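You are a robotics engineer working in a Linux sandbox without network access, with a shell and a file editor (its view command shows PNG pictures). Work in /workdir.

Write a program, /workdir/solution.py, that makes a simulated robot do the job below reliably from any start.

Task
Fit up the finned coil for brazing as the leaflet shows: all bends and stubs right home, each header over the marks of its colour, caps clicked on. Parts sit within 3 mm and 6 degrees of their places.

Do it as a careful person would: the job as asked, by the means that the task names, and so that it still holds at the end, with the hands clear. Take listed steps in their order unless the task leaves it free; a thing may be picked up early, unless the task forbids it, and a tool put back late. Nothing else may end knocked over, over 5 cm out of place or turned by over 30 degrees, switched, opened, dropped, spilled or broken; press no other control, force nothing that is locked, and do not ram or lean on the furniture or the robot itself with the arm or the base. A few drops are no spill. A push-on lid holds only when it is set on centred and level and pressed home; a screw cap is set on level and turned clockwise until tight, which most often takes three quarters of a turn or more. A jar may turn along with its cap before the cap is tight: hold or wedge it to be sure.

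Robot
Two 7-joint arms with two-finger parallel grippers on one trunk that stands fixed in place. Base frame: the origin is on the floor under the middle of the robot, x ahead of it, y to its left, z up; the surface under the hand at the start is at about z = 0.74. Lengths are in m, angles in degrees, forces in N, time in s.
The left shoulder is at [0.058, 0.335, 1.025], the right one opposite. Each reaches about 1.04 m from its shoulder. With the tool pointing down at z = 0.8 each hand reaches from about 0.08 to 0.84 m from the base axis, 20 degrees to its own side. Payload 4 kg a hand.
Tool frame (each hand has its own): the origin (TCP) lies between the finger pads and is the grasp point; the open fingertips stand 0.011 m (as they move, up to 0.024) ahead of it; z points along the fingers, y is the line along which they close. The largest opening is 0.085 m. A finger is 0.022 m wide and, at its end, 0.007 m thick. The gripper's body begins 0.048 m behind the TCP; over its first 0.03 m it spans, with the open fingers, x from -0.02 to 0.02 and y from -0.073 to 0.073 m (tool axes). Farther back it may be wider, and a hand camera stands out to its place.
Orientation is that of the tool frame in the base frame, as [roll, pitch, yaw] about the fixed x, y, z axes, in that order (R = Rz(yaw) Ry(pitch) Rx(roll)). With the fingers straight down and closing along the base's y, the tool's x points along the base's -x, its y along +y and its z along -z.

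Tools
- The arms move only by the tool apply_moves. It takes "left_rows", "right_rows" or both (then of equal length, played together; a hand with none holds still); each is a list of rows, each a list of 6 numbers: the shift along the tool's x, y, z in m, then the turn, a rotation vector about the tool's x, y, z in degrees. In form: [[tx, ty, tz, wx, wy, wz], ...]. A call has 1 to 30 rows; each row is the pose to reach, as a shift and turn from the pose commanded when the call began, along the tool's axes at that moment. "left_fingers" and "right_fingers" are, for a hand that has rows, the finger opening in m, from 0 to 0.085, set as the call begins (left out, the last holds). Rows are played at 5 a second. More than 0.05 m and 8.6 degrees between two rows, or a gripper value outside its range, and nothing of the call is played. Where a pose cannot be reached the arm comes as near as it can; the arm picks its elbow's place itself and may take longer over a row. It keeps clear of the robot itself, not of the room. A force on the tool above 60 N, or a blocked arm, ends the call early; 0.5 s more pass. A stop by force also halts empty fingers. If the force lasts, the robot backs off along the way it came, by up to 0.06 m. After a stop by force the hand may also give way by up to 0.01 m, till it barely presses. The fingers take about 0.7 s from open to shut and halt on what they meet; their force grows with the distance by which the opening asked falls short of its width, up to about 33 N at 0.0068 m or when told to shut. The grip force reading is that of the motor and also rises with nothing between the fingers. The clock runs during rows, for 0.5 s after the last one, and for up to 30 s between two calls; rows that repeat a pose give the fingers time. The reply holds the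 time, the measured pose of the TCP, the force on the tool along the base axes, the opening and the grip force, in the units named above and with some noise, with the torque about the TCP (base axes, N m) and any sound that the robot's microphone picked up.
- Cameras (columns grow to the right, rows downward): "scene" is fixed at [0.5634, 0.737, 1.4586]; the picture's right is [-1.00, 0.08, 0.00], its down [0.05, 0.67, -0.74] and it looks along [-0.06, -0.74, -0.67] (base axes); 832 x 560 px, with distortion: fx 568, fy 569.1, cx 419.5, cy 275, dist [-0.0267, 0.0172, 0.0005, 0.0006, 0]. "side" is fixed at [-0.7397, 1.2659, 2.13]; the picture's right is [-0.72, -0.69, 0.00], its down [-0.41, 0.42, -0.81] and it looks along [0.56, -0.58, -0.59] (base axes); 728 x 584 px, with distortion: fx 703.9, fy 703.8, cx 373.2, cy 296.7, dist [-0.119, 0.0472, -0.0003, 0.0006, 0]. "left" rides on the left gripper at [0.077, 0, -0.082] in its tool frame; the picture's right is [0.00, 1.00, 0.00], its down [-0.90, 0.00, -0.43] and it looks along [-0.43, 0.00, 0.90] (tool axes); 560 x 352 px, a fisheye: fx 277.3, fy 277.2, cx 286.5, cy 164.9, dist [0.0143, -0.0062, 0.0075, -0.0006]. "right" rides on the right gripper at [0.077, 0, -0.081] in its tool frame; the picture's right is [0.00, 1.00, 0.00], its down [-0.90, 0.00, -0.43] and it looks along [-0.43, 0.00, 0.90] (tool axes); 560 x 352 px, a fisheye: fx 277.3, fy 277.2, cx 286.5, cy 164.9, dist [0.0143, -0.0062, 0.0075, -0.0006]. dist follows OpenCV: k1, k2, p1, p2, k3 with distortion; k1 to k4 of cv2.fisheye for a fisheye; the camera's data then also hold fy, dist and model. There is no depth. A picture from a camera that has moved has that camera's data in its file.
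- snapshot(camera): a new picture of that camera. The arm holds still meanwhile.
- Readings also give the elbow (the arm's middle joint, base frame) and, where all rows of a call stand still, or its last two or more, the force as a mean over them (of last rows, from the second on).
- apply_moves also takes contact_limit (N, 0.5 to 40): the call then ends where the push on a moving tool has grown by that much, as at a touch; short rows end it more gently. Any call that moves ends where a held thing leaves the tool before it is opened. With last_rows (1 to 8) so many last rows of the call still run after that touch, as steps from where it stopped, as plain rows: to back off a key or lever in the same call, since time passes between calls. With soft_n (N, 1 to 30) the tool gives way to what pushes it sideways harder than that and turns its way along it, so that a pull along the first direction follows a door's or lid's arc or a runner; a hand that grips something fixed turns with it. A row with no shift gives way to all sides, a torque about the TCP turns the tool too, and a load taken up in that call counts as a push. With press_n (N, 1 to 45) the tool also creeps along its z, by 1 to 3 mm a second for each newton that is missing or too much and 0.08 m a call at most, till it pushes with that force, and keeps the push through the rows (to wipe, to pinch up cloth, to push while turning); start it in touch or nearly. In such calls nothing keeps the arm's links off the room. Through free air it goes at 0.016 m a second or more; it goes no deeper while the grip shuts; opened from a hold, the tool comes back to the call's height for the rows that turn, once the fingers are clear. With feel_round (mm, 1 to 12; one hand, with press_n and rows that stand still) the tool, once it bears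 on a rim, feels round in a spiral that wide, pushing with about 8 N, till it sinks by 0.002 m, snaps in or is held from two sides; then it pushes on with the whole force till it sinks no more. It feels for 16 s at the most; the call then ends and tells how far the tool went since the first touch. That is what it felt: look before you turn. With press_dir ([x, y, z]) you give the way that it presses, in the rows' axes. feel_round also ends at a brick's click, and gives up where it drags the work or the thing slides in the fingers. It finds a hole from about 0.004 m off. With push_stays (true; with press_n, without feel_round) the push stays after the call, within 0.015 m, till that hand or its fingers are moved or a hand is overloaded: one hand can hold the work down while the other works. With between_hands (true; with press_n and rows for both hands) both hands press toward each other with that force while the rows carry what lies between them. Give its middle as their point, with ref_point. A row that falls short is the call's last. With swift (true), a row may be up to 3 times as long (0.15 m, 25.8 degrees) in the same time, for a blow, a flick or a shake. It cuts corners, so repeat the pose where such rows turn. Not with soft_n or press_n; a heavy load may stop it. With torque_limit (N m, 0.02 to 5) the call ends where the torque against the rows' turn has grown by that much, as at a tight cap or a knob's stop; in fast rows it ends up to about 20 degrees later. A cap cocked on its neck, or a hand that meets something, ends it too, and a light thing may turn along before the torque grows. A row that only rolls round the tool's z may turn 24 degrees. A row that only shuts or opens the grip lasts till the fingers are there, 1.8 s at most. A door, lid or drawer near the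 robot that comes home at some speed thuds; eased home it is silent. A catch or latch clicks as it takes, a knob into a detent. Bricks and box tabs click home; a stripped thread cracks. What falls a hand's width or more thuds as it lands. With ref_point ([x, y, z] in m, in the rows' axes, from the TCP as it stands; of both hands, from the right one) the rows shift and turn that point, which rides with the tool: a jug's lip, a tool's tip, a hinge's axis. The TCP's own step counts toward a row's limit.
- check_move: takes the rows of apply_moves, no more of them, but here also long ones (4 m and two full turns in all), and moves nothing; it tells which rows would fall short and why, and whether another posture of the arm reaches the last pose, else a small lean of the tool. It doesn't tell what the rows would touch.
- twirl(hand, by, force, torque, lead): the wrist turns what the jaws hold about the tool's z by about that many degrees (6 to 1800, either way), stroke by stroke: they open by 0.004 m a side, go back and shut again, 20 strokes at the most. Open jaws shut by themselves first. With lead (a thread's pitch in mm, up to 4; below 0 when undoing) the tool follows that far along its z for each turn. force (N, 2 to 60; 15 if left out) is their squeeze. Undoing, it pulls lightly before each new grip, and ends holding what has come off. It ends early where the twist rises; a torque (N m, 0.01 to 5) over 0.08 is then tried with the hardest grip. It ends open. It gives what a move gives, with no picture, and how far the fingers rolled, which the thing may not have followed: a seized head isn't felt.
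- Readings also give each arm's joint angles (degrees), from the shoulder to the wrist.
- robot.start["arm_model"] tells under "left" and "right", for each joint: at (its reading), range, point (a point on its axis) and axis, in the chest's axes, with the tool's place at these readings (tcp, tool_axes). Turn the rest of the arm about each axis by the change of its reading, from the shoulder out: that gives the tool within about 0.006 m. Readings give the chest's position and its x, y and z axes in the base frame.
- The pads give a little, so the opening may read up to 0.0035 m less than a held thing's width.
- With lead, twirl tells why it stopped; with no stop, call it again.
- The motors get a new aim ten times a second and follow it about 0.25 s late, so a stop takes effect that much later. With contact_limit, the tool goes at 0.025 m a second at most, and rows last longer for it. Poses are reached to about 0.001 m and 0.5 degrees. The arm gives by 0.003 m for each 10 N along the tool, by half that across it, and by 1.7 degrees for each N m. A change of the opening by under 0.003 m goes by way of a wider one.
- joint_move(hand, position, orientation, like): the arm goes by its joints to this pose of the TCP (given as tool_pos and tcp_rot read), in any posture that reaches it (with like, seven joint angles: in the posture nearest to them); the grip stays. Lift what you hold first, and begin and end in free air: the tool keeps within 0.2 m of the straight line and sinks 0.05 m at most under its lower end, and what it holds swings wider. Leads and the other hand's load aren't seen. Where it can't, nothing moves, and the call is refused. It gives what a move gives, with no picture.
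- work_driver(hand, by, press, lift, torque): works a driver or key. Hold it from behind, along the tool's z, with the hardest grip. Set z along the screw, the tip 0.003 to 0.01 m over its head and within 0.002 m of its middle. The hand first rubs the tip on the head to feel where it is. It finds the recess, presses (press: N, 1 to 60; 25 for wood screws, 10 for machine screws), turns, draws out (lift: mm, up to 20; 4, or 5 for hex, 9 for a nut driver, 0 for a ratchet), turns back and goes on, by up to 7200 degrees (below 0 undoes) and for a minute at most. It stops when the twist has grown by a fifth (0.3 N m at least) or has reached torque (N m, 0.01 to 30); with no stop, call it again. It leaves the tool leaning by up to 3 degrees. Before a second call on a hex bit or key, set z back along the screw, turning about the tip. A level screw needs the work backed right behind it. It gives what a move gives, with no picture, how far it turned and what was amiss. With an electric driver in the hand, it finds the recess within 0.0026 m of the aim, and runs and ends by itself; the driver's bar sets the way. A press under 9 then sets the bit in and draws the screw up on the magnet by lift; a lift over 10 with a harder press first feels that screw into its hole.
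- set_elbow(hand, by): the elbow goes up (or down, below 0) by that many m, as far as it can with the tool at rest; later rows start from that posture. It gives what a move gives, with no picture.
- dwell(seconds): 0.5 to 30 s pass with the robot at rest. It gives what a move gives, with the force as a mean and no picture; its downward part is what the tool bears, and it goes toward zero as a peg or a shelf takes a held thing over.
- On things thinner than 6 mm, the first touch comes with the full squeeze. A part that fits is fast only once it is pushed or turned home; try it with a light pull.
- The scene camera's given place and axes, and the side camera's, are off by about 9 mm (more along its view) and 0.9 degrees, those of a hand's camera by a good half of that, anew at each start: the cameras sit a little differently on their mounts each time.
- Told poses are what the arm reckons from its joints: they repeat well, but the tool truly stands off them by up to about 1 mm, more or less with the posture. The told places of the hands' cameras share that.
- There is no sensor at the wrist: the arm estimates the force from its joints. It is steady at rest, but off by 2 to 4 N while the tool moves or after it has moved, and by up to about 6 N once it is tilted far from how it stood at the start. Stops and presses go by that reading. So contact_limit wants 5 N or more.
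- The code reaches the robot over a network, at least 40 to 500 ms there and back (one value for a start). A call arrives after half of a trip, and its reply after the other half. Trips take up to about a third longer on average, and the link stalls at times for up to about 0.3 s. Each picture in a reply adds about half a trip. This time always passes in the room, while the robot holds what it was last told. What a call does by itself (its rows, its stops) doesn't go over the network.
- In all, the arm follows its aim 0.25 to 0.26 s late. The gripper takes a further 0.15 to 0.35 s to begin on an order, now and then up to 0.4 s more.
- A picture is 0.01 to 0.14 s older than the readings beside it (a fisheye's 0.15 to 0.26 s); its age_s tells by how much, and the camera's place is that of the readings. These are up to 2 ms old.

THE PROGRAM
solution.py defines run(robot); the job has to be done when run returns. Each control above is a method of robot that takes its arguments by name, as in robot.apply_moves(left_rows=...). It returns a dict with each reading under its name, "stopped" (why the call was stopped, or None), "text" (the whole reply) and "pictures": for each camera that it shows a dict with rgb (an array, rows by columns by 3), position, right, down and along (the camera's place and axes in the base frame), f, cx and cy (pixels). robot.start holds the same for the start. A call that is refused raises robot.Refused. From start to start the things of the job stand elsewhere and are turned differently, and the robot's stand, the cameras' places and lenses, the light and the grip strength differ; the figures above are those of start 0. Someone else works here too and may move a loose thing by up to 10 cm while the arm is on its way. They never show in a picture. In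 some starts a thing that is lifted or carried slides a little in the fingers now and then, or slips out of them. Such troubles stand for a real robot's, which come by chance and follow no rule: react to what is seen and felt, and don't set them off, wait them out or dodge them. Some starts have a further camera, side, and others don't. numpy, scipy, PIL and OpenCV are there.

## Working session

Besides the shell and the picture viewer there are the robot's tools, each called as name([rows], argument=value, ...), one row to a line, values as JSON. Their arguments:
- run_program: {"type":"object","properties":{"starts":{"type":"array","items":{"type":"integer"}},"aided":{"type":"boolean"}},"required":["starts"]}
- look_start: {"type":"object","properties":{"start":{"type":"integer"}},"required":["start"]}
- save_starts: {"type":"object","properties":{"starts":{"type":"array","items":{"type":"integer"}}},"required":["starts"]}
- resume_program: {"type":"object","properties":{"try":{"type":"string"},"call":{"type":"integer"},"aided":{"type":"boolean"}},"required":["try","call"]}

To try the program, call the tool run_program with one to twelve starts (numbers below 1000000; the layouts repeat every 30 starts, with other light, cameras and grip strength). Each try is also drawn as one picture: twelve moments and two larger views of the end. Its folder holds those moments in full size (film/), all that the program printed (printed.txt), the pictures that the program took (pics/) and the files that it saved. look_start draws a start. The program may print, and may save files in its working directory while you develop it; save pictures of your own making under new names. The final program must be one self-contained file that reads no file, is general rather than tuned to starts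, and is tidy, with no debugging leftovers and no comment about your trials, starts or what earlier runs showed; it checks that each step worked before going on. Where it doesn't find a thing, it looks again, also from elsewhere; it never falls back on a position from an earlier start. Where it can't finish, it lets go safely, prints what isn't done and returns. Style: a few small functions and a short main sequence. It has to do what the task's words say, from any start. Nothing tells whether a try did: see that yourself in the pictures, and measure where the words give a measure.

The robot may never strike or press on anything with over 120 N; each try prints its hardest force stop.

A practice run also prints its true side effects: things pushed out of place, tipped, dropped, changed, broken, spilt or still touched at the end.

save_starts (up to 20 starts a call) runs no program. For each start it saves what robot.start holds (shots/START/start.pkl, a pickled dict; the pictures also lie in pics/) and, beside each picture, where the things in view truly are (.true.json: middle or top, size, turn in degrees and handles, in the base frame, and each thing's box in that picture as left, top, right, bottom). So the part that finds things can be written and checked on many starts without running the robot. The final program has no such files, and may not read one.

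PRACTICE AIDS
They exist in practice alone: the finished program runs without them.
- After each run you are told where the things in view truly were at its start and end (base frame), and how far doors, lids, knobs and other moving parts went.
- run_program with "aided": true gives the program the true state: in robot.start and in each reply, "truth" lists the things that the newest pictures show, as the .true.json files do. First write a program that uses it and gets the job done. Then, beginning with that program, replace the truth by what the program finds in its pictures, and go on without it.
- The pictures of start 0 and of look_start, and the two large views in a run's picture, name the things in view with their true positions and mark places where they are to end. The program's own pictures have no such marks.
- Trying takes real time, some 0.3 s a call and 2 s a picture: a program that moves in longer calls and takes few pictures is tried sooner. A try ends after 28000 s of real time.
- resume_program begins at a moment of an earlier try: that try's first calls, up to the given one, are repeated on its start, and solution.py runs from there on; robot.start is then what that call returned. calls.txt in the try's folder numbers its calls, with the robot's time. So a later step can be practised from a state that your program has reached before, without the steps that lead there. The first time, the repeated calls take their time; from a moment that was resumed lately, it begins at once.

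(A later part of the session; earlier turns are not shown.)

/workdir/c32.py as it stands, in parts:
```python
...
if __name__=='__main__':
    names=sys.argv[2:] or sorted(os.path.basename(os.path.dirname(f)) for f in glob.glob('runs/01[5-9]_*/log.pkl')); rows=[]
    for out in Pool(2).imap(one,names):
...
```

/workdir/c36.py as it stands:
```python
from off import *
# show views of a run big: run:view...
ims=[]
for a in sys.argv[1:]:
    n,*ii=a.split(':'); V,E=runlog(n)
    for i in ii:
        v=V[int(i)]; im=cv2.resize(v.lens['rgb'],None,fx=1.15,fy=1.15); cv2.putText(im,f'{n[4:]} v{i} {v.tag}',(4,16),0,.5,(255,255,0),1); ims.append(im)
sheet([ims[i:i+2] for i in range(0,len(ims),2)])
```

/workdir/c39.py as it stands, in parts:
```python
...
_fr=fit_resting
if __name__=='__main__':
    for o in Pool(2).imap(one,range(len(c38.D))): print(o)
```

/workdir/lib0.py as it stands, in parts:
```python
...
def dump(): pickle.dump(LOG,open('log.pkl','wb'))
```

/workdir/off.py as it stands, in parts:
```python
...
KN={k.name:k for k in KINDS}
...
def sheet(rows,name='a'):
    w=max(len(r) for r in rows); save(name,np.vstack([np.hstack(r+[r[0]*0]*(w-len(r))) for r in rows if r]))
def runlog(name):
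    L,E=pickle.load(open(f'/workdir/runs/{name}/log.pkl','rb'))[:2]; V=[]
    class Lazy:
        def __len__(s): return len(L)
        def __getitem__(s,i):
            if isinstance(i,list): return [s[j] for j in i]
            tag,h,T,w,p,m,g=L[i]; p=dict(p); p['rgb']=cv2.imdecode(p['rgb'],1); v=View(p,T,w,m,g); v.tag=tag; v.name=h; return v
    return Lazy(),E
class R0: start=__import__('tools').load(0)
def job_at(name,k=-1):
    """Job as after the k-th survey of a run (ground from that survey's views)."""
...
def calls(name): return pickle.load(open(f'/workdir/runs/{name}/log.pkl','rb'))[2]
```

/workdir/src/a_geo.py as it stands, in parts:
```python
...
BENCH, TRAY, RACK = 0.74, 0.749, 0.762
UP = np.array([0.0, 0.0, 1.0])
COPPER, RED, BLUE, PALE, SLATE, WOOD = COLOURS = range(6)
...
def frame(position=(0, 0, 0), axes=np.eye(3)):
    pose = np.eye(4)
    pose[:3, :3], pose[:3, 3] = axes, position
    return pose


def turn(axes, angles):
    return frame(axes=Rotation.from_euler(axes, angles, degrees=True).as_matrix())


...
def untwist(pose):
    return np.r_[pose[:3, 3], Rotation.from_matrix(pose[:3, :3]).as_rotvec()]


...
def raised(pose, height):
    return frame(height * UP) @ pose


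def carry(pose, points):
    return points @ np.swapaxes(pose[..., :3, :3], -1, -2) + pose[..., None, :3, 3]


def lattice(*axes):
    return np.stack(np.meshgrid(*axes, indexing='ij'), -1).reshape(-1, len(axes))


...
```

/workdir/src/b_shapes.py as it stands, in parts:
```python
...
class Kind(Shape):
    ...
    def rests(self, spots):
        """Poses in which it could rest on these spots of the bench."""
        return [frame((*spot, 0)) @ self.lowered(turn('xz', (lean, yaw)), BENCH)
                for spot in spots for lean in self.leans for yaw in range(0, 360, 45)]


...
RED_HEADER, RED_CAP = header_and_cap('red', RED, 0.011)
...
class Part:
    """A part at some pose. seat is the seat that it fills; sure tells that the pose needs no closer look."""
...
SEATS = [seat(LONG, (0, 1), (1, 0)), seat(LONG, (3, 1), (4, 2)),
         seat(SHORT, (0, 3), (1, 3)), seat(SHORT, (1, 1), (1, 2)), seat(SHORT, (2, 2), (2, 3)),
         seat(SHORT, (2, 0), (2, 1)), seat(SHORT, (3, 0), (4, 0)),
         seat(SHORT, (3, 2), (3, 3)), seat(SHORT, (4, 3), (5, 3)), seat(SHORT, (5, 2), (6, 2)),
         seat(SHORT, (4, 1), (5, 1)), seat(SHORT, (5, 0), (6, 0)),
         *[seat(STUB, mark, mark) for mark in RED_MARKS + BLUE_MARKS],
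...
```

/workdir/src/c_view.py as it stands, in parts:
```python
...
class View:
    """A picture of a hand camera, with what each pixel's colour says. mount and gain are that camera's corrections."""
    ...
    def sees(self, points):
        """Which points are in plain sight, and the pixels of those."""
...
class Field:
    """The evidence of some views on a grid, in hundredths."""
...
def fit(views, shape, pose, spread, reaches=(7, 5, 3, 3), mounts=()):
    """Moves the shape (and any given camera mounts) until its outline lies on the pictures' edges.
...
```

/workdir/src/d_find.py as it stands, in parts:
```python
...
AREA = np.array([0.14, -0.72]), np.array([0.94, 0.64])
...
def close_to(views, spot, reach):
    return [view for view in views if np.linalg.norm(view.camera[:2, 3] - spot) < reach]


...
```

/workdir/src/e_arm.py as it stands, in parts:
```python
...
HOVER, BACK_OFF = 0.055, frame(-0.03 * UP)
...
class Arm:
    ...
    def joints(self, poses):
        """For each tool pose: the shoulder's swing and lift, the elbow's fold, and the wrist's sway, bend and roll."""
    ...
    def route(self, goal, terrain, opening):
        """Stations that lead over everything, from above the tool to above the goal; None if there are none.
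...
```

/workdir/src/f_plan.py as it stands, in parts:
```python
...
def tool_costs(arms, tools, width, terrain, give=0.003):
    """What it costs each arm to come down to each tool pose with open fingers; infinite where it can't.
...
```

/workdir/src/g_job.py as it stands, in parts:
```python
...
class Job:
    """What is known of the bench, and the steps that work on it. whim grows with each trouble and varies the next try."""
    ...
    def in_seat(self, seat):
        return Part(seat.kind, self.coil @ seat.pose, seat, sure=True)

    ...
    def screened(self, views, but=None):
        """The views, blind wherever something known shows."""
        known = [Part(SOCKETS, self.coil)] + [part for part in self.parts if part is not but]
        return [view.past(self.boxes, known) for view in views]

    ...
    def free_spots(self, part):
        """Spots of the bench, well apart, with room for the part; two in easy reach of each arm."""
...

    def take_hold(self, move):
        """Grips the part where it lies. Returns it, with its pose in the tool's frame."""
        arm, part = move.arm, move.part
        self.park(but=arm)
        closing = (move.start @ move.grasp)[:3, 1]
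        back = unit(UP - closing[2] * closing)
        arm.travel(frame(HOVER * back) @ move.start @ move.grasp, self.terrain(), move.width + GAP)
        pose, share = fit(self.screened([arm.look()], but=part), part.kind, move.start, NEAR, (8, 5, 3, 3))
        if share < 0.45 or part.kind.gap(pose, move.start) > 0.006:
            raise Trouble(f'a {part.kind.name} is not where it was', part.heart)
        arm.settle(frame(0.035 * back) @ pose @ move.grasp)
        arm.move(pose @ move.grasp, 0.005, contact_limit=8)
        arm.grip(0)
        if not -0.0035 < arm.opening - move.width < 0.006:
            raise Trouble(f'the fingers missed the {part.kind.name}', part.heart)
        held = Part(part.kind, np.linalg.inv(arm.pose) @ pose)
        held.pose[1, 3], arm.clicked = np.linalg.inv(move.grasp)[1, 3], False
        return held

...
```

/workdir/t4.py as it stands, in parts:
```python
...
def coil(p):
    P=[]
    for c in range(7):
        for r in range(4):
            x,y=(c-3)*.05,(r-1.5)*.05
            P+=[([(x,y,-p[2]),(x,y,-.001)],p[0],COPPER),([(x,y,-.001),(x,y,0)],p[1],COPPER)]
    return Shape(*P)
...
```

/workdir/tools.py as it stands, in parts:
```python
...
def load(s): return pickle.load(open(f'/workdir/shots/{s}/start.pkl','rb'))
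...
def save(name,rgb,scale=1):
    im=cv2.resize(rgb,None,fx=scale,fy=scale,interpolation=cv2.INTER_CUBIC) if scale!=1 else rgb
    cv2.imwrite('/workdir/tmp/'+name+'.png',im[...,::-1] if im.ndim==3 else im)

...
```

```bash
cd /workdir && cat > c41.py <<'EOF'
from off import *
J,V,E=job_at('019_start19',-1)
C=calls('019_start19')
# last pose before trouble
idx=[i for i,c in enumerate(C) if c[1]=='left' and c[7]=='play' and 'insert' in c[6]]
c=C[idx[-1]]; arm=J.arms[1]; arm.pose=c[2]; arm.opening=c[5]
J.parts=[J.in_seat(s) for s in SEATS[:16]]+[p for p in J.parts if not p.seat and ('cap' in p.kind.name or 'blue' in p.kind.name)]
k=RED_HEADER; arm.load=Part(k,np.linalg.inv(k.grasps[3][0]))
print(k.grasps[3][0]); print(arm.pose)
terrain=J.terrain(); spots=J.free_spots(arm.load); print(spots)
stops=np.array(k.rests(spots))[:,None]@k.twins
tools=stops.reshape(-1,4,4)@np.linalg.inv(arm.load.pose)
cost=tool_costs([arm],tools,arm.opening,terrain)[0]+5*tools[:,2,2]-5*abs(stops[...,2,2].ravel())
print(np.sort(cost)[:20], np.isfinite(cost).sum())
for i in np.argsort(cost)[:10]:
    print(cost[i],tools[i][:3,3],arm.joints(tools[i]),arm.route(raised(tools[i],HOVER),terrain,0) is not None)
print(arm.joints(arm.pose))
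EOF
python c41.py; python c36.py 019_start19:108:109
```

```text
[[-1.     0.     0.    -0.   ]
 [ 0.     1.     0.     0.   ]
 [-0.     0.    -1.     0.043]
 [ 0.     0.     0.     1.   ]]
[[ 0.995  0.103 -0.012  0.437]
 [ 0.103 -0.995 -0.001  0.28 ]
 [-0.012 -0.    -1.     0.934]
 [ 0.     0.     0.     1.   ]]
[array([ 0.63, -0.35]), array([ 0.709, -0.25 ]), array([ 0.336, -0.36 ]), array([ 0.709, -0.121])]
[inf inf inf inf inf inf inf inf inf inf inf inf inf inf inf inf inf inf inf inf] 0
inf [ 0.632 -0.35   0.782] [-50.06  85.68   0.     0.    94.32 129.94] False
inf [ 0.632 -0.35   0.782] [-50.06  85.68   0.    -0.    94.32 -50.06] False
inf [ 0.631 -0.349  0.782] [-50.039  85.675   0.      0.     94.325  84.961] False
inf [ 0.631 -0.349  0.782] [-50.039  85.675   0.     -0.     94.325 -95.039] False
inf [ 0.63  -0.349  0.782] [-50.072  85.67    0.      0.     94.33   39.928] False
inf [ 0.63  -0.349  0.782] [ -50.072   85.67     0.      -0.      94.33  -140.072] False
inf [ 0.629 -0.349  0.782] [-50.14   85.668   0.     -0.     94.332  -5.14 ] False
inf [ 0.629 -0.349  0.782] [-50.14   85.668   0.      0.     94.332 174.86 ] False
inf [ 0.629 -0.35   0.782] [-50.204  85.671   0.     -0.     94.329 -50.204] False
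inf [ 0.629 -0.35   0.782] [-50.204  85.671   0.      0.     94.329 129.796] False
[ -8.183  17.921 107.219  -0.207  55.539 -13.965]
```

View /workdir/tmp/a.png

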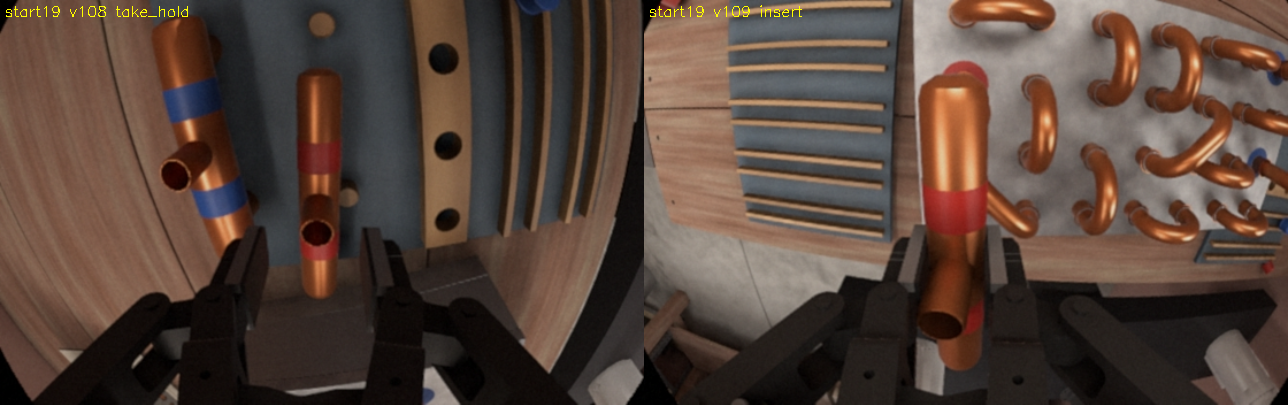

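```bash
cd /workdir && cat > c42.py <<'EOF'
from off import *
from multiprocessing import Pool
def cases(name):
    V,E=runlog(name); C=calls(name); out=[]; last=None
    grips=[c for i,c in enumerate(C) if c[7]=='play' and c[6] in('take_hold','pick_up','grasp') and c[5]<.03 and i and C[i-1][5]>c[5]+.008]
    for e in E:
        if e[0]=='survey': filled=list(e[5])
        if e[0]=='take_hold': last=e
        if e[0]=='insert' and last is not None:
            k=KN[last[1]]; P=last[4]; h=carry(P,k.heart)[0]
            g=[c for c in grips if np.linalg.norm(c[2][:3,3]-h)<.06]
            if not g: continue
            v=V[e[2][0]]; tv=[c[0] for c in C if c[6].startswith('present') and np.allclose(c[2],v.hand)]
            if not tv: continue
            g=[c for c in g if c[0]<tv[0]]
            if not g: continue
            H=np.linalg.inv(g[-1][2])@P; G=min((np.linalg.inv(q[0]) for q in k.grasps),key=lambda q:np.linalg.norm((q-H)[:3]*(1,1,1,30))); H[1,3]=G[1,3]
            low=[c for c in C if c[0]>tv[0] and 'insert' in c[6] and c[9][1]][:1]
            out.append((name,e[2][0],k.name,H,e[4],(low[0][2][2,3]-v.hand[2,3]+HOVER) if low else np.nan))
    return out
if __name__=='__main__':
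    names=sorted(os.path.basename(os.path.dirname(f)) for f in glob.glob('runs/01[5-9]_*/log.pkl')); D=[]
    for n in names:
        try: o=cases(n)
        except Exception as ex: print(n,repr(ex)); continue
        print(n,len(o),end='; '); V,E=runlog(n)
        for c in o:
            L=V[c[1]]; D.append((*c,L.lens|{'rgb':cv2.imencode('.png',L.lens['rgb'])[1]},L.hand,L.opening,L.mount,L.gain))
    pickle.dump(D,open('tmp/held.pkl','wb')); print(len(D))
EOF
python c42.py
```

```text
015_start0 0; 015_start10 0; 015_start3 0; 015_start8 0; 017_start1 0; 017_start14 0; 017_start17 0; 017_start2 0; 017_start21 0; 017_start29 0; 017_start7 0; 017_start9 0; 018_start12 0; 018_start15 0; 018_start16 0; 018_start18 0; 018_start2 0; 018_start5 0; 018_start6 0; 018_start7 0; 019_start19 17; 019_start20 20; 019_start22 20; 019_start23 20; 019_start24 20; 019_start25 25; 122
```

```bash
cd /workdir && python - <<'EOF'
from off import *
for n in ('018_start12','017_start1'):
    V,E=runlog(n); C=calls(n)
    print(collections.Counter(e[0] for e in E)); print(collections.Counter((c[6],c[7]) for c in C)); print(len(C[0]))
EOF
```

```text
Counter({'pick': 51, 'inspect': 49, 'find_work': 14, 'survey': 14, 'is_home': 13, 'insert': 1})
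Counter({('survey', 'hop'): 1103, ('survey', 'play'): 700, ('fill/inspect/look_round', 'hop'): 578, ('fill/inspect/look_round', 'play'): 498, ('fill/pick', 'play'): 388, ('fill/set_down', 'play'): 244, ('fill/pick', 'hop'): 185, ('fill/set_down/present', 'hop'): 155, ('survey/look_round', 'hop'): 131, ('fill/set_down/present', 'play'): 101, ('survey/look_round', 'play'): 96, ('let_go', 'play'): 16, ('fill/insert/present', 'hop'): 8, ('fill/insert', 'play'): 8, ('fill/insert/present', 'play'): 5, ('', 'hop'): 5, ('', '__init__'): 2, ('', 'play'): 2})
10
Counter({'pick': 22, 'insert': 20, 'is_home': 20, 'inspect': 7, 'find_work': 2, 'survey': 2})
Counter({('fill/pick', 'play'): 186, ('survey', 'hop'): 149, ('fill/pick', 'hop'): 134, ('fill/insert', 'play'): 128, ('fill/inspect/look_round', 'hop'): 109, ('survey', 'play'): 102, ('fill/insert/present', 'hop'): 77, ('fill/inspect/look_round', 'play'): 72, ('fill/insert/present', 'play'): 40, ('fill/set_down/present', 'hop'): 16, ('fill/set_down', 'play'): 11, ('fill/set_down/present', 'play'): 4, ('', 'hop'): 4, ('', '__init__'): 2, ('', 'play'): 2})
10
```

```bash
cd /workdir && sed -i "s/c\[6\] in('take_hold','pick_up','grasp')/c[6] in('take_hold','fill\/pick')/; s/if e\[0\]=='take_hold'/if e[0] in('take_hold','pick')/; s/c\[6\].startswith('present')/'present' in c[6]/" c42.py && python c42.py && cat > c43.py <<'EOF'
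from off import *
D=pickle.load(open('tmp/held.pkl','rb'))
def view(d):
    p=dict(d[6]); p['rgb']=cv2.imdecode(p['rgb'],1); return View(p,*d[7:11])
HELD=(0.003,0.003,0.003,.1,.1,.1)
def one(d):
    v=view(d); k=KN[d[2]]; P0=v.hand@d[3]
    s0=fit([v],k,P0,(1e-5,)*6,(3,))[1]
    P,s=fit([v],k,P0,HELD,(12,8,5,3,3))
    H=np.linalg.inv(v.hand)@P; t=np.linalg.inv(d[3])@H
    return v,k,P0,P,s0,s,(H-d[3])[:3,3]*1e3,np.degrees(untwist(t)[3:])
if __name__=='__main__':
    R=collections.defaultdict(list)
    for i,d in enumerate(D):
        v,k,P0,P,s0,s,dx,dr=one(d); R[k.name].append([s0,s,*dx,*dr,d[5]*1e3,i])
    pickle.dump(dict(R),open('tmp/heldres.pkl','wb'))
    for n,r in R.items():
        r=np.array(r); print(n,len(r)); print('  med',np.nanmedian(r,0).round(2)); print('  mad',1.5*np.nanmedian(abs(r-np.nanmedian(r,0)),0).round(2))
EOF
python c43.py
```

```text
015_start0 20; 015_start10 21; 015_start3 20; 015_start8 20; 017_start1 20; 017_start14 20; 017_start17 19; 017_start2 11; 017_start21 20; 017_start29 20; 017_start7 16; 017_start9 20; 018_start12 1; 018_start15 19; 018_start16 21; 018_start18 11; 018_start2 20; 018_start5 11; 018_start6 19; 018_start7 20; 019_start19 17; 019_start20 20; 019_start22 20; 019_start23 20; 019_start24 20; 019_start25 25; 471
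long bend 51
  med [  0.46   0.79   0.27   0.07   0.18  -0.55  -0.12  -0.1    0.7  228.  ]
  mad [  0.24    0.105   1.11    0.81    0.645   1.485   1.725   0.39    1.2   159.   ]
short bend 248
  med [  0.48   0.76  -0.34   0.17  -0.1   -0.02  -1.27  -0.19   0.7  233.5 ]
  mad [  0.15    0.09    0.93    0.705   0.915   0.975   1.395   1.08    1.35  162.   ]
stub 88
  med [  0.39   0.77  -1.4    0.33  -0.1   -0.32  -1.51  -0.    -1.5  231.  ]
  mad [  0.105   0.09    1.215   0.705   0.495   0.39    1.305   0.015   1.5   186.   ]
red header 21
  med [  0.26   0.68   0.38   0.35  -0.78  -0.57   0.16   0.15   0.7  244.  ]
  mad [  0.18    0.09    0.735   0.3     0.87    0.435   0.66    0.375   0.9   190.5  ]
blue header 20
  med [  0.35   0.72   0.67   0.06  -0.5   -0.36   0.93   0.04   0.7  234.5 ]
  mad [  0.18    0.06    1.065   1.05    1.065   1.545   1.86    0.6     1.2   189.75 ]
red cap 27
  med [  0.44   0.71   0.06   0.19  -0.84   0.02  -0.66   0.     2.5  297.  ]
  mad [  0.15    0.045   0.855   0.3     0.495   0.495   1.89    0.      4.5   237.   ]
blue cap 16
  med [  0.43   0.72   0.4    0.7   -0.79  -0.32  -0.06   0.     0.25 208.  ]
  mad [  0.165   0.015   0.6     0.48    0.45    0.285   0.21    0.      0.675 201.   ]
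```

```bash
cd /workdir && cat > c44.py <<'EOF'
from c43 import *
R=pickle.load(open('tmp/heldres.pkl','rb')); rows=[]
for n,r in R.items():
    for x in r:
        if np.linalg.norm(x[2:5])>3.8 or np.linalg.norm(x[5:8])>6 or x[1]<.5 or not -5<x[8]<5 and 'cap' not in n:
            i=int(x[-1]); d=D[i]; lean=np.degrees(np.arccos(-d[7][2,2]))
            print(i,d[0][4:],d[1],n,f'lean {lean:.0f} s {x[0]:.2f} {x[1]:.2f}',np.round(x[2:5],1),np.round(x[5:8],0),f'low {x[8]:.1f}')
EOF
python c44.py
```

```text
0 start0 25 long bend lean 0 s 0.64 0.76 [-0.3 -1.6  0.6] [-3. -1.  0.] low 16.1
1 start0 28 long bend lean 1 s 0.26 0.63 [-0.9 -0.5 -0.2] [-3.  1. -0.] low 16.8
20 start10 25 long bend lean 30 s 0.19 0.78 [ 2.  -0.3  0.7] [-2.  1. -0.] low 16.7
61 start8 25 long bend lean 30 s 0.30 0.92 [-0.5 -0.  -0.8] [-1.  4. -0.] low 7.4
62 start8 33 long bend lean 15 s 0.71 0.70 [-1.8 -0.   1. ] [-1. -2.  0.] low 7.4
152 start21 27 long bend lean 15 s 0.45 0.70 [ 0.6 -0.   1. ] [-0. -2. -0.] low 14.0
172 start29 27 long bend lean 15 s 0.52 0.86 [ 0.8 -0.2  0.3] [ 0. -2. -1.] low 5.9
367 start20 31 long bend lean 1 s 0.48 0.60 [1.  0.1 0.2] [ 2. -1. -1.] low 14.7
446 start25 24 long bend lean 0 s 0.45 0.77 [-1.8  0.8 -0.2] [  2. -10.   0.] low 11.0
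447 start25 26 long bend lean 0 s 0.36 0.79 [-2.7  0.7 -0.6] [ -0. -10.  -0.] low 4.0
2 start0 31 short bend lean 0 s 0.25 0.66 [ 0.   0.5 -3. ] [ 1. -2. -3.] low 16.7
3 start0 34 short bend lean 0 s 0.64 0.79 [-0.6  0.6 -0.2] [ 0. -1.  1.] low 16.7
4 start0 37 short bend lean 0 s 0.60 0.65 [ 1.  -0.2 -3.9] [-1. -3. -1.] low 18.5
5 start0 40 short bend lean 0 s 0.44 0.80 [ 0.5  0.4 -0.5] [-0. -2. -0.] low 16.9
6 start0 43 short bend lean 0 s 0.64 0.81 [-1.1 -0.2  1. ] [-0. -1.  0.] low 17.5
7 start0 46 short bend lean 15 s 0.68 0.82 [-1.2  0.3 -0.9] [-1. -7.  1.] low 17.7
8 start0 49 short bend lean 15 s 0.74 0.76 [-0.  -0.7 -0.8] [-1. -0. -1.] low 17.4
9 start0 52 short bend lean 15 s 0.74 0.71 [ 0.   0.1 -1.5] [ 1. -0. -0.] low 15.4
10 start0 55 short bend lean 0 s 0.38 0.73 [-1.  -0.5 -0.1] [-1. -1.  1.] low 16.8
11 start0 58 short bend lean 1 s 0.31 0.66 [-1.  -0.7 -2.4] [-0. -2.  1.] low 16.7
27 start10 51 short bend lean 0 s 0.48 0.82 [-0.3  0.1  0.2] [-0. -1. -1.] low 12.2
28 start10 54 short bend lean 0 s 0.18 0.62 [ 2.   0.4 -0.6] [-2.  3. -1.] low 13.5
29 start10 57 short bend lean 0 s 0.47 0.69 [ 0.4  0.1 -2.4] [-1. -3. -0.] low 13.4
30 start10 60 short bend lean 0 s 0.32 0.64 [1.  0.5 3.7] [-1. -3. -1.] low 13.3
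31 start10 91 short bend lean 15 s 0.34 0.87 [-3.   0.8 -2.1] [ 1. -6. -1.] low 55.9
32 start10 94 short bend lean 15 s 0.12 0.73 [-1.1  1.2 -0.5] [ 0. -4. -1.] low 56.7
45 start3 37 short bend lean 0 s 0.33 0.79 [-0.6  0.9 -0.9] [ 0. -1.  0.] low 7.2
46 start3 40 short bend lean 0 s 0.12 0.79 [0.1 1.5 4.3] [ 0. -2. -0.] low 7.1
47 start3 43 short bend lean 0 s 0.15 0.69 [-0.1  1.8 -1.1] [ 2. -2. -1.] low 16.5
48 start3 46 short bend lean 1 s 0.37 0.77 [-0.5  0.5 -0.8] [ 0. -2. -1.] low 17.6
49 start3 49 short bend lean 15 s 0.30 0.69 [-2.7  0.6 -0.7] [-0. -7. -0.] low 16.6
50 start3 52 short bend lean 15 s 0.43 0.74 [4.6 0.1 1.6] [ 1. -5. -2.] low 15.8
51 start3 55 short bend lean 0 s 0.59 0.72 [ 0.3 -1.4 -1. ] [-2. -2. -1.] low 88.7
52 start3 58 short bend lean 0 s 0.54 0.61 [ 0.6 -1.1 -3. ] [-1. -2. -0.] low 88.9
63 start8 36 short bend lean 0 s 0.57 0.64 [-1.1 -0.8 -0.1] [-1. -1. -1.] low 8.2
64 start8 39 short bend lean 1 s 0.26 0.83 [-0.   0.8  0.6] [-0. -0. -0.] low 6.9
65 start8 42 short bend lean 0 s 0.49 0.70 [ 0.1  0.1 -1.6] [ 1. -2. -2.] low 8.0
66 start8 45 short bend lean 0 s 0.51 0.76 [0.3 0.7 0.8] [ 1.  1. -0.] low 6.7
67 start8 48 short bend lean 0 s 0.30 0.81 [-0.9  0.5 -1.3] [ 2. -1. -2.] low 7.5
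68 start8 51 short bend lean 0 s 0.48 0.78 [-0.6 -0.2 -0.8] [-0. -0. -1.] low 7.9
69 start8 54 short bend lean 0 s 0.68 0.74 [-0.2 -1.8 -0.1] [-1. -2. -3.] low 6.1
70 start8 57 short bend lean 0 s 0.55 0.68 [ 0.4 -1.1 -1.5] [-0. -1. -3.] low 6.5
71 start8 60 short bend lean 0 s 0.48 0.65 [2.6 0.3 1.1] [-1. -1.  0.] low 8.5
72 start8 63 short bend lean 0 s 0.58 0.78 [0.8 0.5 1. ] [ 1. -0. -1.] low 88.4
85 start1 33 short bend lean 0 s 0.32 0.61 [-0.5 -0.3 -3.9] [-0. -1. -3.] low 0.2
87 start1 37 short bend lean 0 s 0.40 0.76 [-0.3 -0.7 -4. ] [ 0. -1. -3.] low 0.8
112 start14 47 short bend lean 15 s 0.53 0.79 [-1.7 -0.1  0.2] [-1. -4. -0.] low 9.2
131 start17 45 short bend lean 0 s 0.31 0.65 [ 1.7 -0.2  2. ] [ 2. -1. -4.] low 6.9
132 start17 47 short bend lean 0 s 0.21 0.55 [ 0.6  1.  -0.3] [ 1. -1. -2.] low 15.7
143 start2 31 short bend lean 1 s 0.45 0.72 [ 1.3 -0.3  3. ] [-0.  0.  0.] low 11.2
162 start21 58 short bend lean 45 s 0.22 0.48 [ 0.3 -0.5 -1.7] [ 2.  1. -1.] low 13.7
176 start29 35 short bend lean 1 s 0.35 0.60 [ 2.7 -0.5  2.3] [-2. -2. -2.] low 12.1
238 start15 363 short bend lean 15 s 0.66 0.64 [ 3.8 -0.3  1.7] [-1. -3. -2.] low -0.2
239 start15 388 short bend lean 15 s 0.53 0.69 [ 3.6 -0.1  1.5] [-0. -4. -0.] low 0.0
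274 start18 66 short bend lean 15 s 0.31 0.82 [-2.2  0.6  1.6] [ 0. -6. -1.] low 0.7
303 start5 32 short bend lean 1 s 0.58 0.84 [-5.6  0.7  0.5] [  1. -14.  -0.] low 0.9
314 start6 67 short bend lean 15 s 0.41 0.94 [-3.   0.1  1.1] [-1. -6. -0.] low -1.0
315 start6 99 short bend lean 15 s 0.44 0.94 [-0.3  0.3  1.6] [-1. -5.  0.] low 16.1
316 start6 101 short bend lean 15 s 0.51 0.66 [-2.8 -0.2 -0.6] [-1. -5.  0.] low 17.1
317 start6 103 short bend lean 15 s 0.24 0.86 [ 0.6  0.8 -0.1] [-1. -5.  1.] low 15.7
319 start6 107 short bend lean 15 s 0.40 0.56 [-1.7 -0.2  0.1] [-1. -2. -0.] low 21.1
320 start6 109 short bend lean 15 s 0.35 0.71 [3.9 0.8 2. ] [ 0. -3. -0.] low -1.0
335 start7 96 short bend lean 15 s 0.36 0.72 [ 3.9 -0.3  1.4] [-1. -3.  1.] low 0.4
340 start7 106 short bend lean 15 s 0.40 0.80 [ 4.1  0.3 -0.5] [-1. -2.  2.] low -1.3
351 start19 28 short bend lean 0 s 0.37 0.32 [0.7 0.8 1. ] [ 1. -1.  0.] low 31.7
355 start19 66 short bend lean 15 s 0.35 0.71 [ 4.4  0.9 -1.8] [-1. -3. -3.] low -1.0
359 start19 74 short bend lean 15 s 0.53 0.79 [ 5.  -0.4 -0.4] [-2. -4. -2.] low 17.7
368 start20 33 short bend lean 1 s 0.48 0.73 [ 0.6 -0.3 -1.6] [-2. -1.  1.] low 12.9
371 start20 39 short bend lean 0 s 0.49 0.82 [-0.4  0.7  2.6] [ 1. -3.  0.] low 5.2
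372 start20 41 short bend lean 0 s 0.36 0.64 [0.2 0.3 1.2] [-1. -1. -0.] low 25.6
374 start20 45 short bend lean 1 s 0.32 0.50 [-1.4  1.1  0.9] [-1. -1.  1.] low 1.1
394 start22 40 short bend lean 15 s 0.22 0.85 [ 1.1 -1.  -0.6] [ 0. -3. -1.] low 13.8
395 start22 42 short bend lean 15 s 0.41 0.66 [ 4.1 -0.4  0. ] [-0. -3. -1.] low 0.5
397 start22 46 short bend lean 16 s 0.31 0.65 [3.7 0.7 1.8] [-0. -4. -1.] low -0.2
412 start23 66 short bend lean 15 s 0.57 0.73 [-1.3  0.5  0.2] [-1. -6.  2.] low 17.3
414 start23 70 short bend lean 15 s 0.39 0.61 [0.9 0.1 1.1] [-1. -5. -0.] low 8.2
430 start24 32 short bend lean 0 s 0.35 0.58 [-0.6  0.7 -4.4] [-0. -1. -1.] low 1.2
12 start0 61 stub lean 1 s 0.28 0.82 [-3.2 -0.2 -0.9] [-1. -3.  0.] low 12.4
13 start0 64 stub lean 15 s 0.28 0.56 [ 1.7 -0.   1. ] [-0.  1. -0.] low 11.7
14 start0 67 stub lean 1 s 0.42 0.79 [-1.9  0.8 -0.4] [-1. -2. -0.] low nan
15 start0 70 stub lean 15 s 0.32 0.57 [1.1 1.4 0.7] [1. 1. 0.] low nan
33 start10 97 stub lean 15 s 0.35 0.85 [-2.3  0.4  0.2] [-1. -2.  0.] low 51.3
34 start10 100 stub lean 15 s 0.37 0.83 [-2.4  0.4  0.1] [-0. -1. -0.] low 51.7
35 start10 103 stub lean 0 s 0.51 0.80 [-1.4  0.8 -0.5] [-0. -1. -0.] low 51.9
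36 start10 106 stub lean 0 s 0.34 0.65 [-2.2  0.7 -0.4] [-0. -1.  0.] low 52.2
53 start3 61 stub lean 0 s 0.42 0.79 [-1.2  0.6  0.1] [-0. -3.  0.] low 82.9
55 start3 101 stub lean 45 s 0.47 0.47 [ 0.  -0.7  0.2] [-2.  0.  0.] low 12.6
56 start3 114 stub lean 45 s 0.13 0.71 [-1.7  0.3 -1.7] [ 0. -1. -0.] low nan
73 start8 66 stub lean 0 s 0.37 0.72 [-2.   0.3 -0.5] [-0. -2. -0.] low 84.3
74 start8 99 stub lean 15 s 0.33 0.53 [1.  0.4 0.3] [-2.  2. -0.] low 47.9
75 start8 131 stub lean 15 s 0.35 0.77 [-2.2  0.7 -0.2] [-1. -1. -0.] low 47.4
76 start8 146 stub lean 46 s 0.26 0.70 [-3.8 -0.  -3.6] [-1. -3.  0.] low 56.3
184 start29 51 stub lean 30 s 0.20 0.80 [-1.2  0.8 -1.8] [ 1. -4. -0.] low 13.7
293 start2 187 stub lean 45 s 0.20 0.75 [-3.5  0.7 -3.1] [-0. -2.  0.] low -0.4
323 start6 120 stub lean 30 s 0.30 0.55 [-1.5  0.6 -1.1] [-0. -1.  0.] low -6.2
341 start7 108 stub lean 15 s 0.37 0.40 [ 0.1 -0.2  0.1] [-1. -0. -0.] low -0.9
439 start24 50 stub lean 30 s 0.29 0.86 [-0.5  0.9 -1.6] [ 0. -0. -0.] low 11.8
16 start0 73 red header lean 15 s 0.61 0.76 [ 0.5  0.2 -0.9] [-0.  1.  0.] low nan
37 start10 109 red header lean 45 s 0.18 0.57 [ 1.7 -0.7  2. ] [-2. -0. -1.] low -7.0
57 start3 117 red header lean 15 s 0.26 0.59 [ 0.2  1.1 -1.3] [-1. -0.  1.] low nan
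77 start8 178 red header lean 15 s 0.14 0.58 [0.  0.5 0.4] [-0.  4.  0.] low 15.0
365 start19 109 red header lean 0 s 0.24 0.66 [ 1.   0.3 -1.1] [-1.  1. -0.] low 15.1
17 start0 106 blue header lean 0 s 0.57 0.74 [ 2.4 -0.2 -1.5] [-0.  1.  0.] low nan
38 start10 112 blue header lean 15 s 0.27 0.69 [ 0.4 -2.  -0.1] [-5. -1. -0.] low 15.6
58 start3 120 blue header lean 15 s 0.12 0.69 [-0.5 -1.   1.3] [-4. -1.  0.] low nan
78 start8 186 blue header lean 16 s 0.22 0.80 [-0.7 -0.6 -1. ] [-4. -1.  0.] low nan
138 start17 59 blue header lean 0 s 0.27 0.64 [ 3.4 -0.  -2.8] [-1.  2. -1.] low -0.5
423 start23 118 blue header lean 15 s 0.45 0.65 [0.1 0.8 0.3] [1. 1. 1.] low 15.0
119 start14 77 red cap lean 45 s 0.42 0.82 [0.7 0.2 1.4] [-2.  6.  0.] low 1.6
189 start29 106 red cap lean 15 s 0.23 0.48 [-1.2 -0.  -0.7] [ 0.  1. -0.] low -1.5
100 start1 100 blue cap lean 0 s 0.31 0.48 [ 0.4 -0.4 -1.3] [0. 0. 0.] low -0.2
```

```bash
cd /workdir && cat c35.py; python c35.py 019_start19:0 019_start20:0 019_start22:0 019_start23:0 019_start24:0 019_start25:0
```

```text
from off import *
ims=[]
for s in sys.argv[1:]:
    if '_' in s: n,k=(s+':0').split(':')[:2]; J,V,E=job_at(n,int(k))
    else:
        s=int(s); V,T,Lf=calibrated(s); J=Job(R0); J.coil=T; J.boxes=[(T,*COIL_BOX),(Lf,*LEAFLET_BOX)]; J.parts=found(s); J.map_ground(J.screened(V))
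    g=cv2.cvtColor(np.clip((J.terrain().heights-.72)*2500,0,255).astype(np.uint8),cv2.COLOR_GRAY2RGB)
    g[Terrain.cells(J.bare)]=(0,120,0); g[:,int((J.wall+.9)/.002)]=(255,0,0)
    for sp in J.free_spots(Part(SHORT,np.eye(4))): c=Terrain.cells(sp); cv2.circle(g,(int(c[1]),int(c[0])),20,(255,255,0),2)
    g=np.ascontiguousarray(g[50:520,80:830][::-1,::-1]); cv2.putText(g,str(s),(5,20),0,.7,(0,255,255),2); ims.append(cv2.resize(g,None,fx=.6,fy=.6,interpolation=cv2.INTER_AREA))
sheet([ims[i:i+3] for i in range(0,len(ims),3)])
```

View /workdir/tmp/a.png

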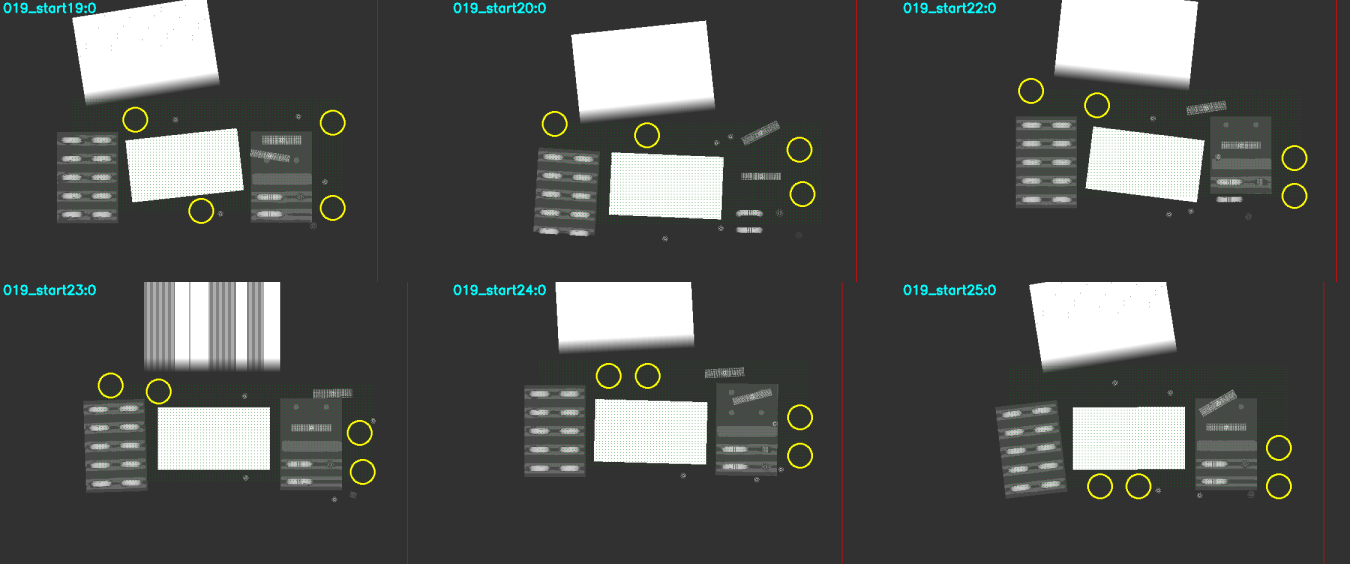

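View /workdir/shots/19/pics/000_scene.png

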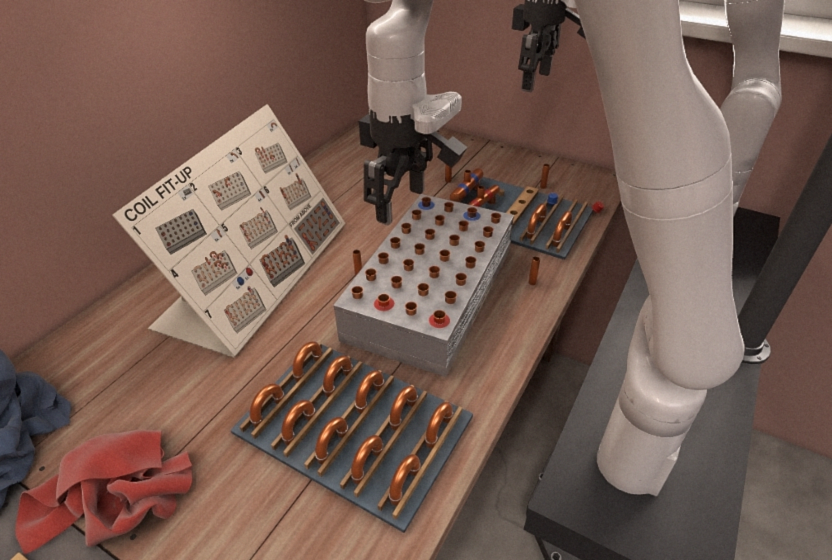

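```bash
cd /workdir && cat > c45.py <<'EOF'
from off import *
from multiprocessing import Pool
def first(name):
    V,E=runlog(name); e=[e for e in E if e[0]=='survey'][0]; J=Job(R0); J.coil,J.boxes=e[2],e[3]
    J.parts=[J.in_seat(SEATS[i]) for i in e[5]]+[Part(KN[n],P,sure=True) for n,P in e[4]]
    return J,J.screened(V[e[1]])
def one(name):
    J,views=first(name)
    field = Field(views, (*AREA[0], TRAY), (*AREA[1], TRAY), 0.002); pts=lattice(*field.axes); cnt=sum(v.sees(pts)[0] for v in views).reshape(field.values.shape[:2])
    raw=field.values[:, :, 0, SLATE]
    slate = cv2.morphologyEx(np.uint8(raw > 60), cv2.MORPH_CLOSE, np.ones((25, 25))); o=[]
    for contour in cv2.findContours(slate, cv2.RETR_EXTERNAL, cv2.CHAIN_APPROX_SIMPLE)[0]:
        middle, size, yw = cv2.minAreaRect(contour[..., ::-1])
        if min(size)>30: o.append(sorted(np.round(np.array(size)*2).astype(int).tolist()))
    g=cv2.cvtColor(np.uint8(raw*2.5),cv2.COLOR_GRAY2RGB); g[cnt==0]=(60,0,0)
    g=np.ascontiguousarray(g[::-1,::-1]); cv2.putText(g,name[4:],(5,25),0,.9,(0,255,255),2)
    return name,o,cv2.resize(g,None,fx=.39,fy=.39,interpolation=cv2.INTER_AREA)
NAMES=sorted(os.path.basename(os.path.dirname(f)) for f in glob.glob('runs/01[5-9]_*/log.pkl'))
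if __name__=='__main__':
    ims=[]
    for n,o,im in Pool(2).imap(one,NAMES): print(n,o,end=' | '); ims.append(im)
    sheet([ims[i:i+5] for i in range(0,len(ims),5)])
EOF
OMP_NUM_THREADS=1 OPENBLAS_NUM_THREADS=1 python c45.py
```

```text
015_start0 [[204, 304], [204, 305]] | 015_start10 [[200, 300], [204, 302]] | 015_start3 [[204, 300], [203, 304]] | 015_start8 [[204, 278], [200, 304]] | 017_start1 [[202, 306], [204, 302]] | 017_start14 [[202, 302], [201, 299]] | 017_start17 [[196, 295], [202, 300]] | 017_start2 [[204, 304], [203, 304]] | 017_start21 [[202, 302], [202, 301]] | 017_start29 [[204, 300], [203, 303]] | 017_start7 [[202, 304], [206, 304]] | 017_start9 [[202, 306], [201, 302]] | 018_start12 [[202, 302], [202, 304]] | 018_start15 [[202, 304], [204, 306]] | 018_start16 [[203, 304], [205, 304]] | 018_start18 [[204, 304], [205, 305]] | 018_start2 [[202, 304], [202, 304]] | 018_start5 [[204, 300], [203, 302]] | 018_start6 [[204, 304], [204, 302]] | 018_start7 [[202, 304], [204, 304]] | 019_start19 [[202, 302], [202, 302]] | 019_start20 [[134, 199], [203, 279], [110, 196]] | 019_start22 [[202, 256], [202, 304]] | 019_start23 [[204, 304], [202, 305]] | 019_start24 [[203, 305], [202, 304]] | 019_start25 [[204, 304], [204, 305]] | 
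```

View /workdir/tmp/a.png

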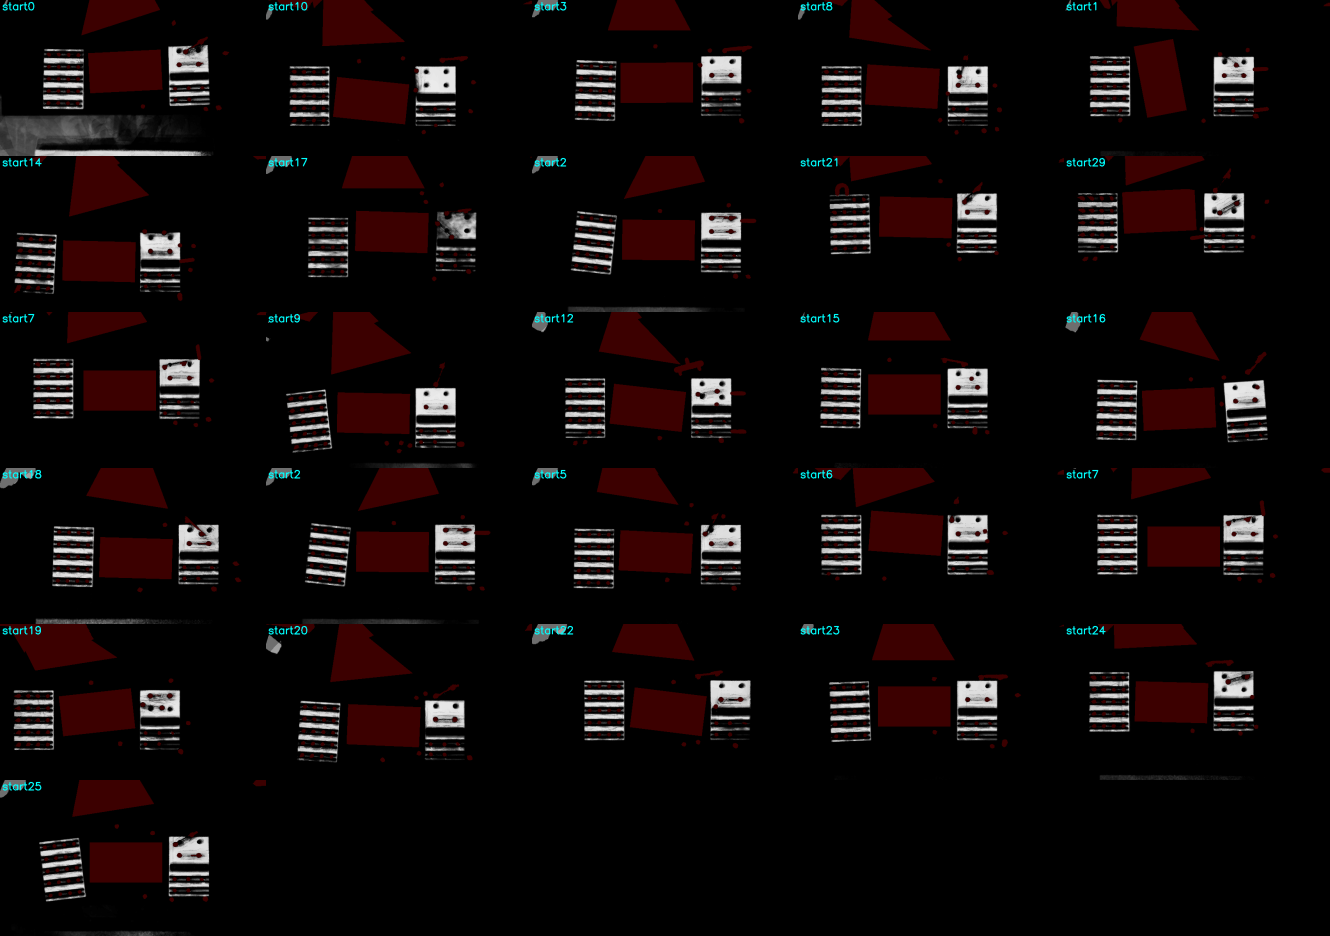

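```bash
cd /workdir && cat > c46.py <<'EOF'
from c45 import *
def one(name):
    J,views=first(name)
    field = Field(views, (*AREA[0], TRAY), (*AREA[1], TRAY), 0.002)
    slate = cv2.morphologyEx(np.uint8(field.values[:, :, 0, SLATE] > 60), cv2.MORPH_CLOSE, np.ones((25, 25))); o=[]
    for contour in cv2.findContours(slate, cv2.RETR_EXTERNAL, cv2.CHAIN_APPROX_SIMPLE)[0]:
        middle, size, yw = cv2.minAreaRect(contour[..., ::-1])
        if 99<min(size)<104 and 150<max(size)<154:
            if size[0]<size[1]: yw+=90
            yw=(yw+90)%180-90
            T=frame(field.low + np.r_[middle, 0] * field.step) @ turn('z', yw)
            xs,ys=np.arange(-.17,.1701,.001),np.arange(-.12,.1201,.001); P=carry(T,lattice(xs,ys,[0]))
            ims=[]
            for z in (0,.012):
                tot=np.zeros((len(P),3)); n=np.zeros((len(P),1))
                for v in close_to(views,T[:2,3],.25):
                    s,px=v.sees(P+z*UP); tot[s]+=v.rgb[px]; n[s]+=1
                ims.append(np.c_[tot,n].reshape(len(xs),len(ys),4))
            o.append((T[1,3]<J.coil[1,3],np.hstack(ims)))
    return o
if __name__=='__main__':
    S={0:0,1:0}
    for o in Pool(2).imap(one,NAMES[:16]):
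        for k,im in o: S[int(k)]=S[int(k)]+im
    A=[S[k][...,:3]/(S[k][...,3:]+1e-6) for k in S]; pickle.dump(A,open('tmp/trayavg.pkl','wb'))
    im=np.uint8(np.clip(np.hstack(A)*1.3,0,255)); save('a',cv2.resize(im,None,fx=1.4,fy=1.4))
EOF
OMP_NUM_THREADS=1 OPENBLAS_NUM_THREADS=1 python c46.py; python - <<'EOF'
import pickle,numpy as np
A=pickle.load(open('/workdir/tmp/trayavg.pkl','rb'))
for a in A:
    w=np.log(a[...,0]+4)-np.log(a[...,2]+4)
    top=w[:,241:]
    for col in (120,50):
        r=top[:,col-3:col+4].mean(1)>0.42; print('x edges',np.flatnonzero(np.diff(r.astype(int)))-169.5)
    base=w[:,:241]
    print('tray x',np.flatnonzero(np.diff((base[:,22:26].mean(1)>.2).astype(int)))-169.5)
    for row in (170-138,170-125,170-100,170-10,170+62,170+120):
        r=top[row-1:row+2].mean(0)>0.42; print(row-170,'y edges',np.flatnonzero(np.diff(r.astype(int)))-119.5)
EOF
```

```text
x edges [-132.5 -130.5  -71.5  -70.5  -11.5  -10.5  132.5  135.5  163.5]
x edges [-134.5 -130.5 -114.5 -110.5  -73.5  -72.5  -52.5  -49.5  -13.5  -10.5
    9.5   12.5   47.5   51.5   72.5   74.5  109.5  113.5  133.5  136.5
  164.5]
tray x [-156.5  -52.5  -50.5   49.5   51.5  111.5  114.5  155.5]
-138 y edges []
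-125 y edges []
-100 y edges []
-10 y edges [-81.5 -80.5 -79.5 -78.5 -77.5 -76.5 -68.5 -66.5 -30.5 -29.5 -19.5 -18.5
 -17.5 -14.5   8.5  20.5  30.5  37.5  50.5  51.5  54.5  72.5]
62 y edges []
120 y edges []
x edges [-137.5 -132.5 -116.5 -109.5  -79.5  -74.5  -56.5  -52.5  -20.5    8.5
  159.5]
x edges [-133.5 -132.5 -111.5 -108.5  -19.5   -9.5   -2.5    8.5  158.5  164.5]
tray x [-155.5 -143.5 -132.5 -119.5 -109.5  -83.5  -74.5  -60.5  -50.5  -22.5
    9.5  155.5]
-138 y edges [-117.5]
-125 y edges [-111.5]
-100 y edges []
-10 y edges [-94.5 -77.5 -71.5 -28.5 -21.5  20.5  28.5  70.5  78.5  93.5]
62 y edges [-109.5]
120 y edges [-53.5 -45.5]
```

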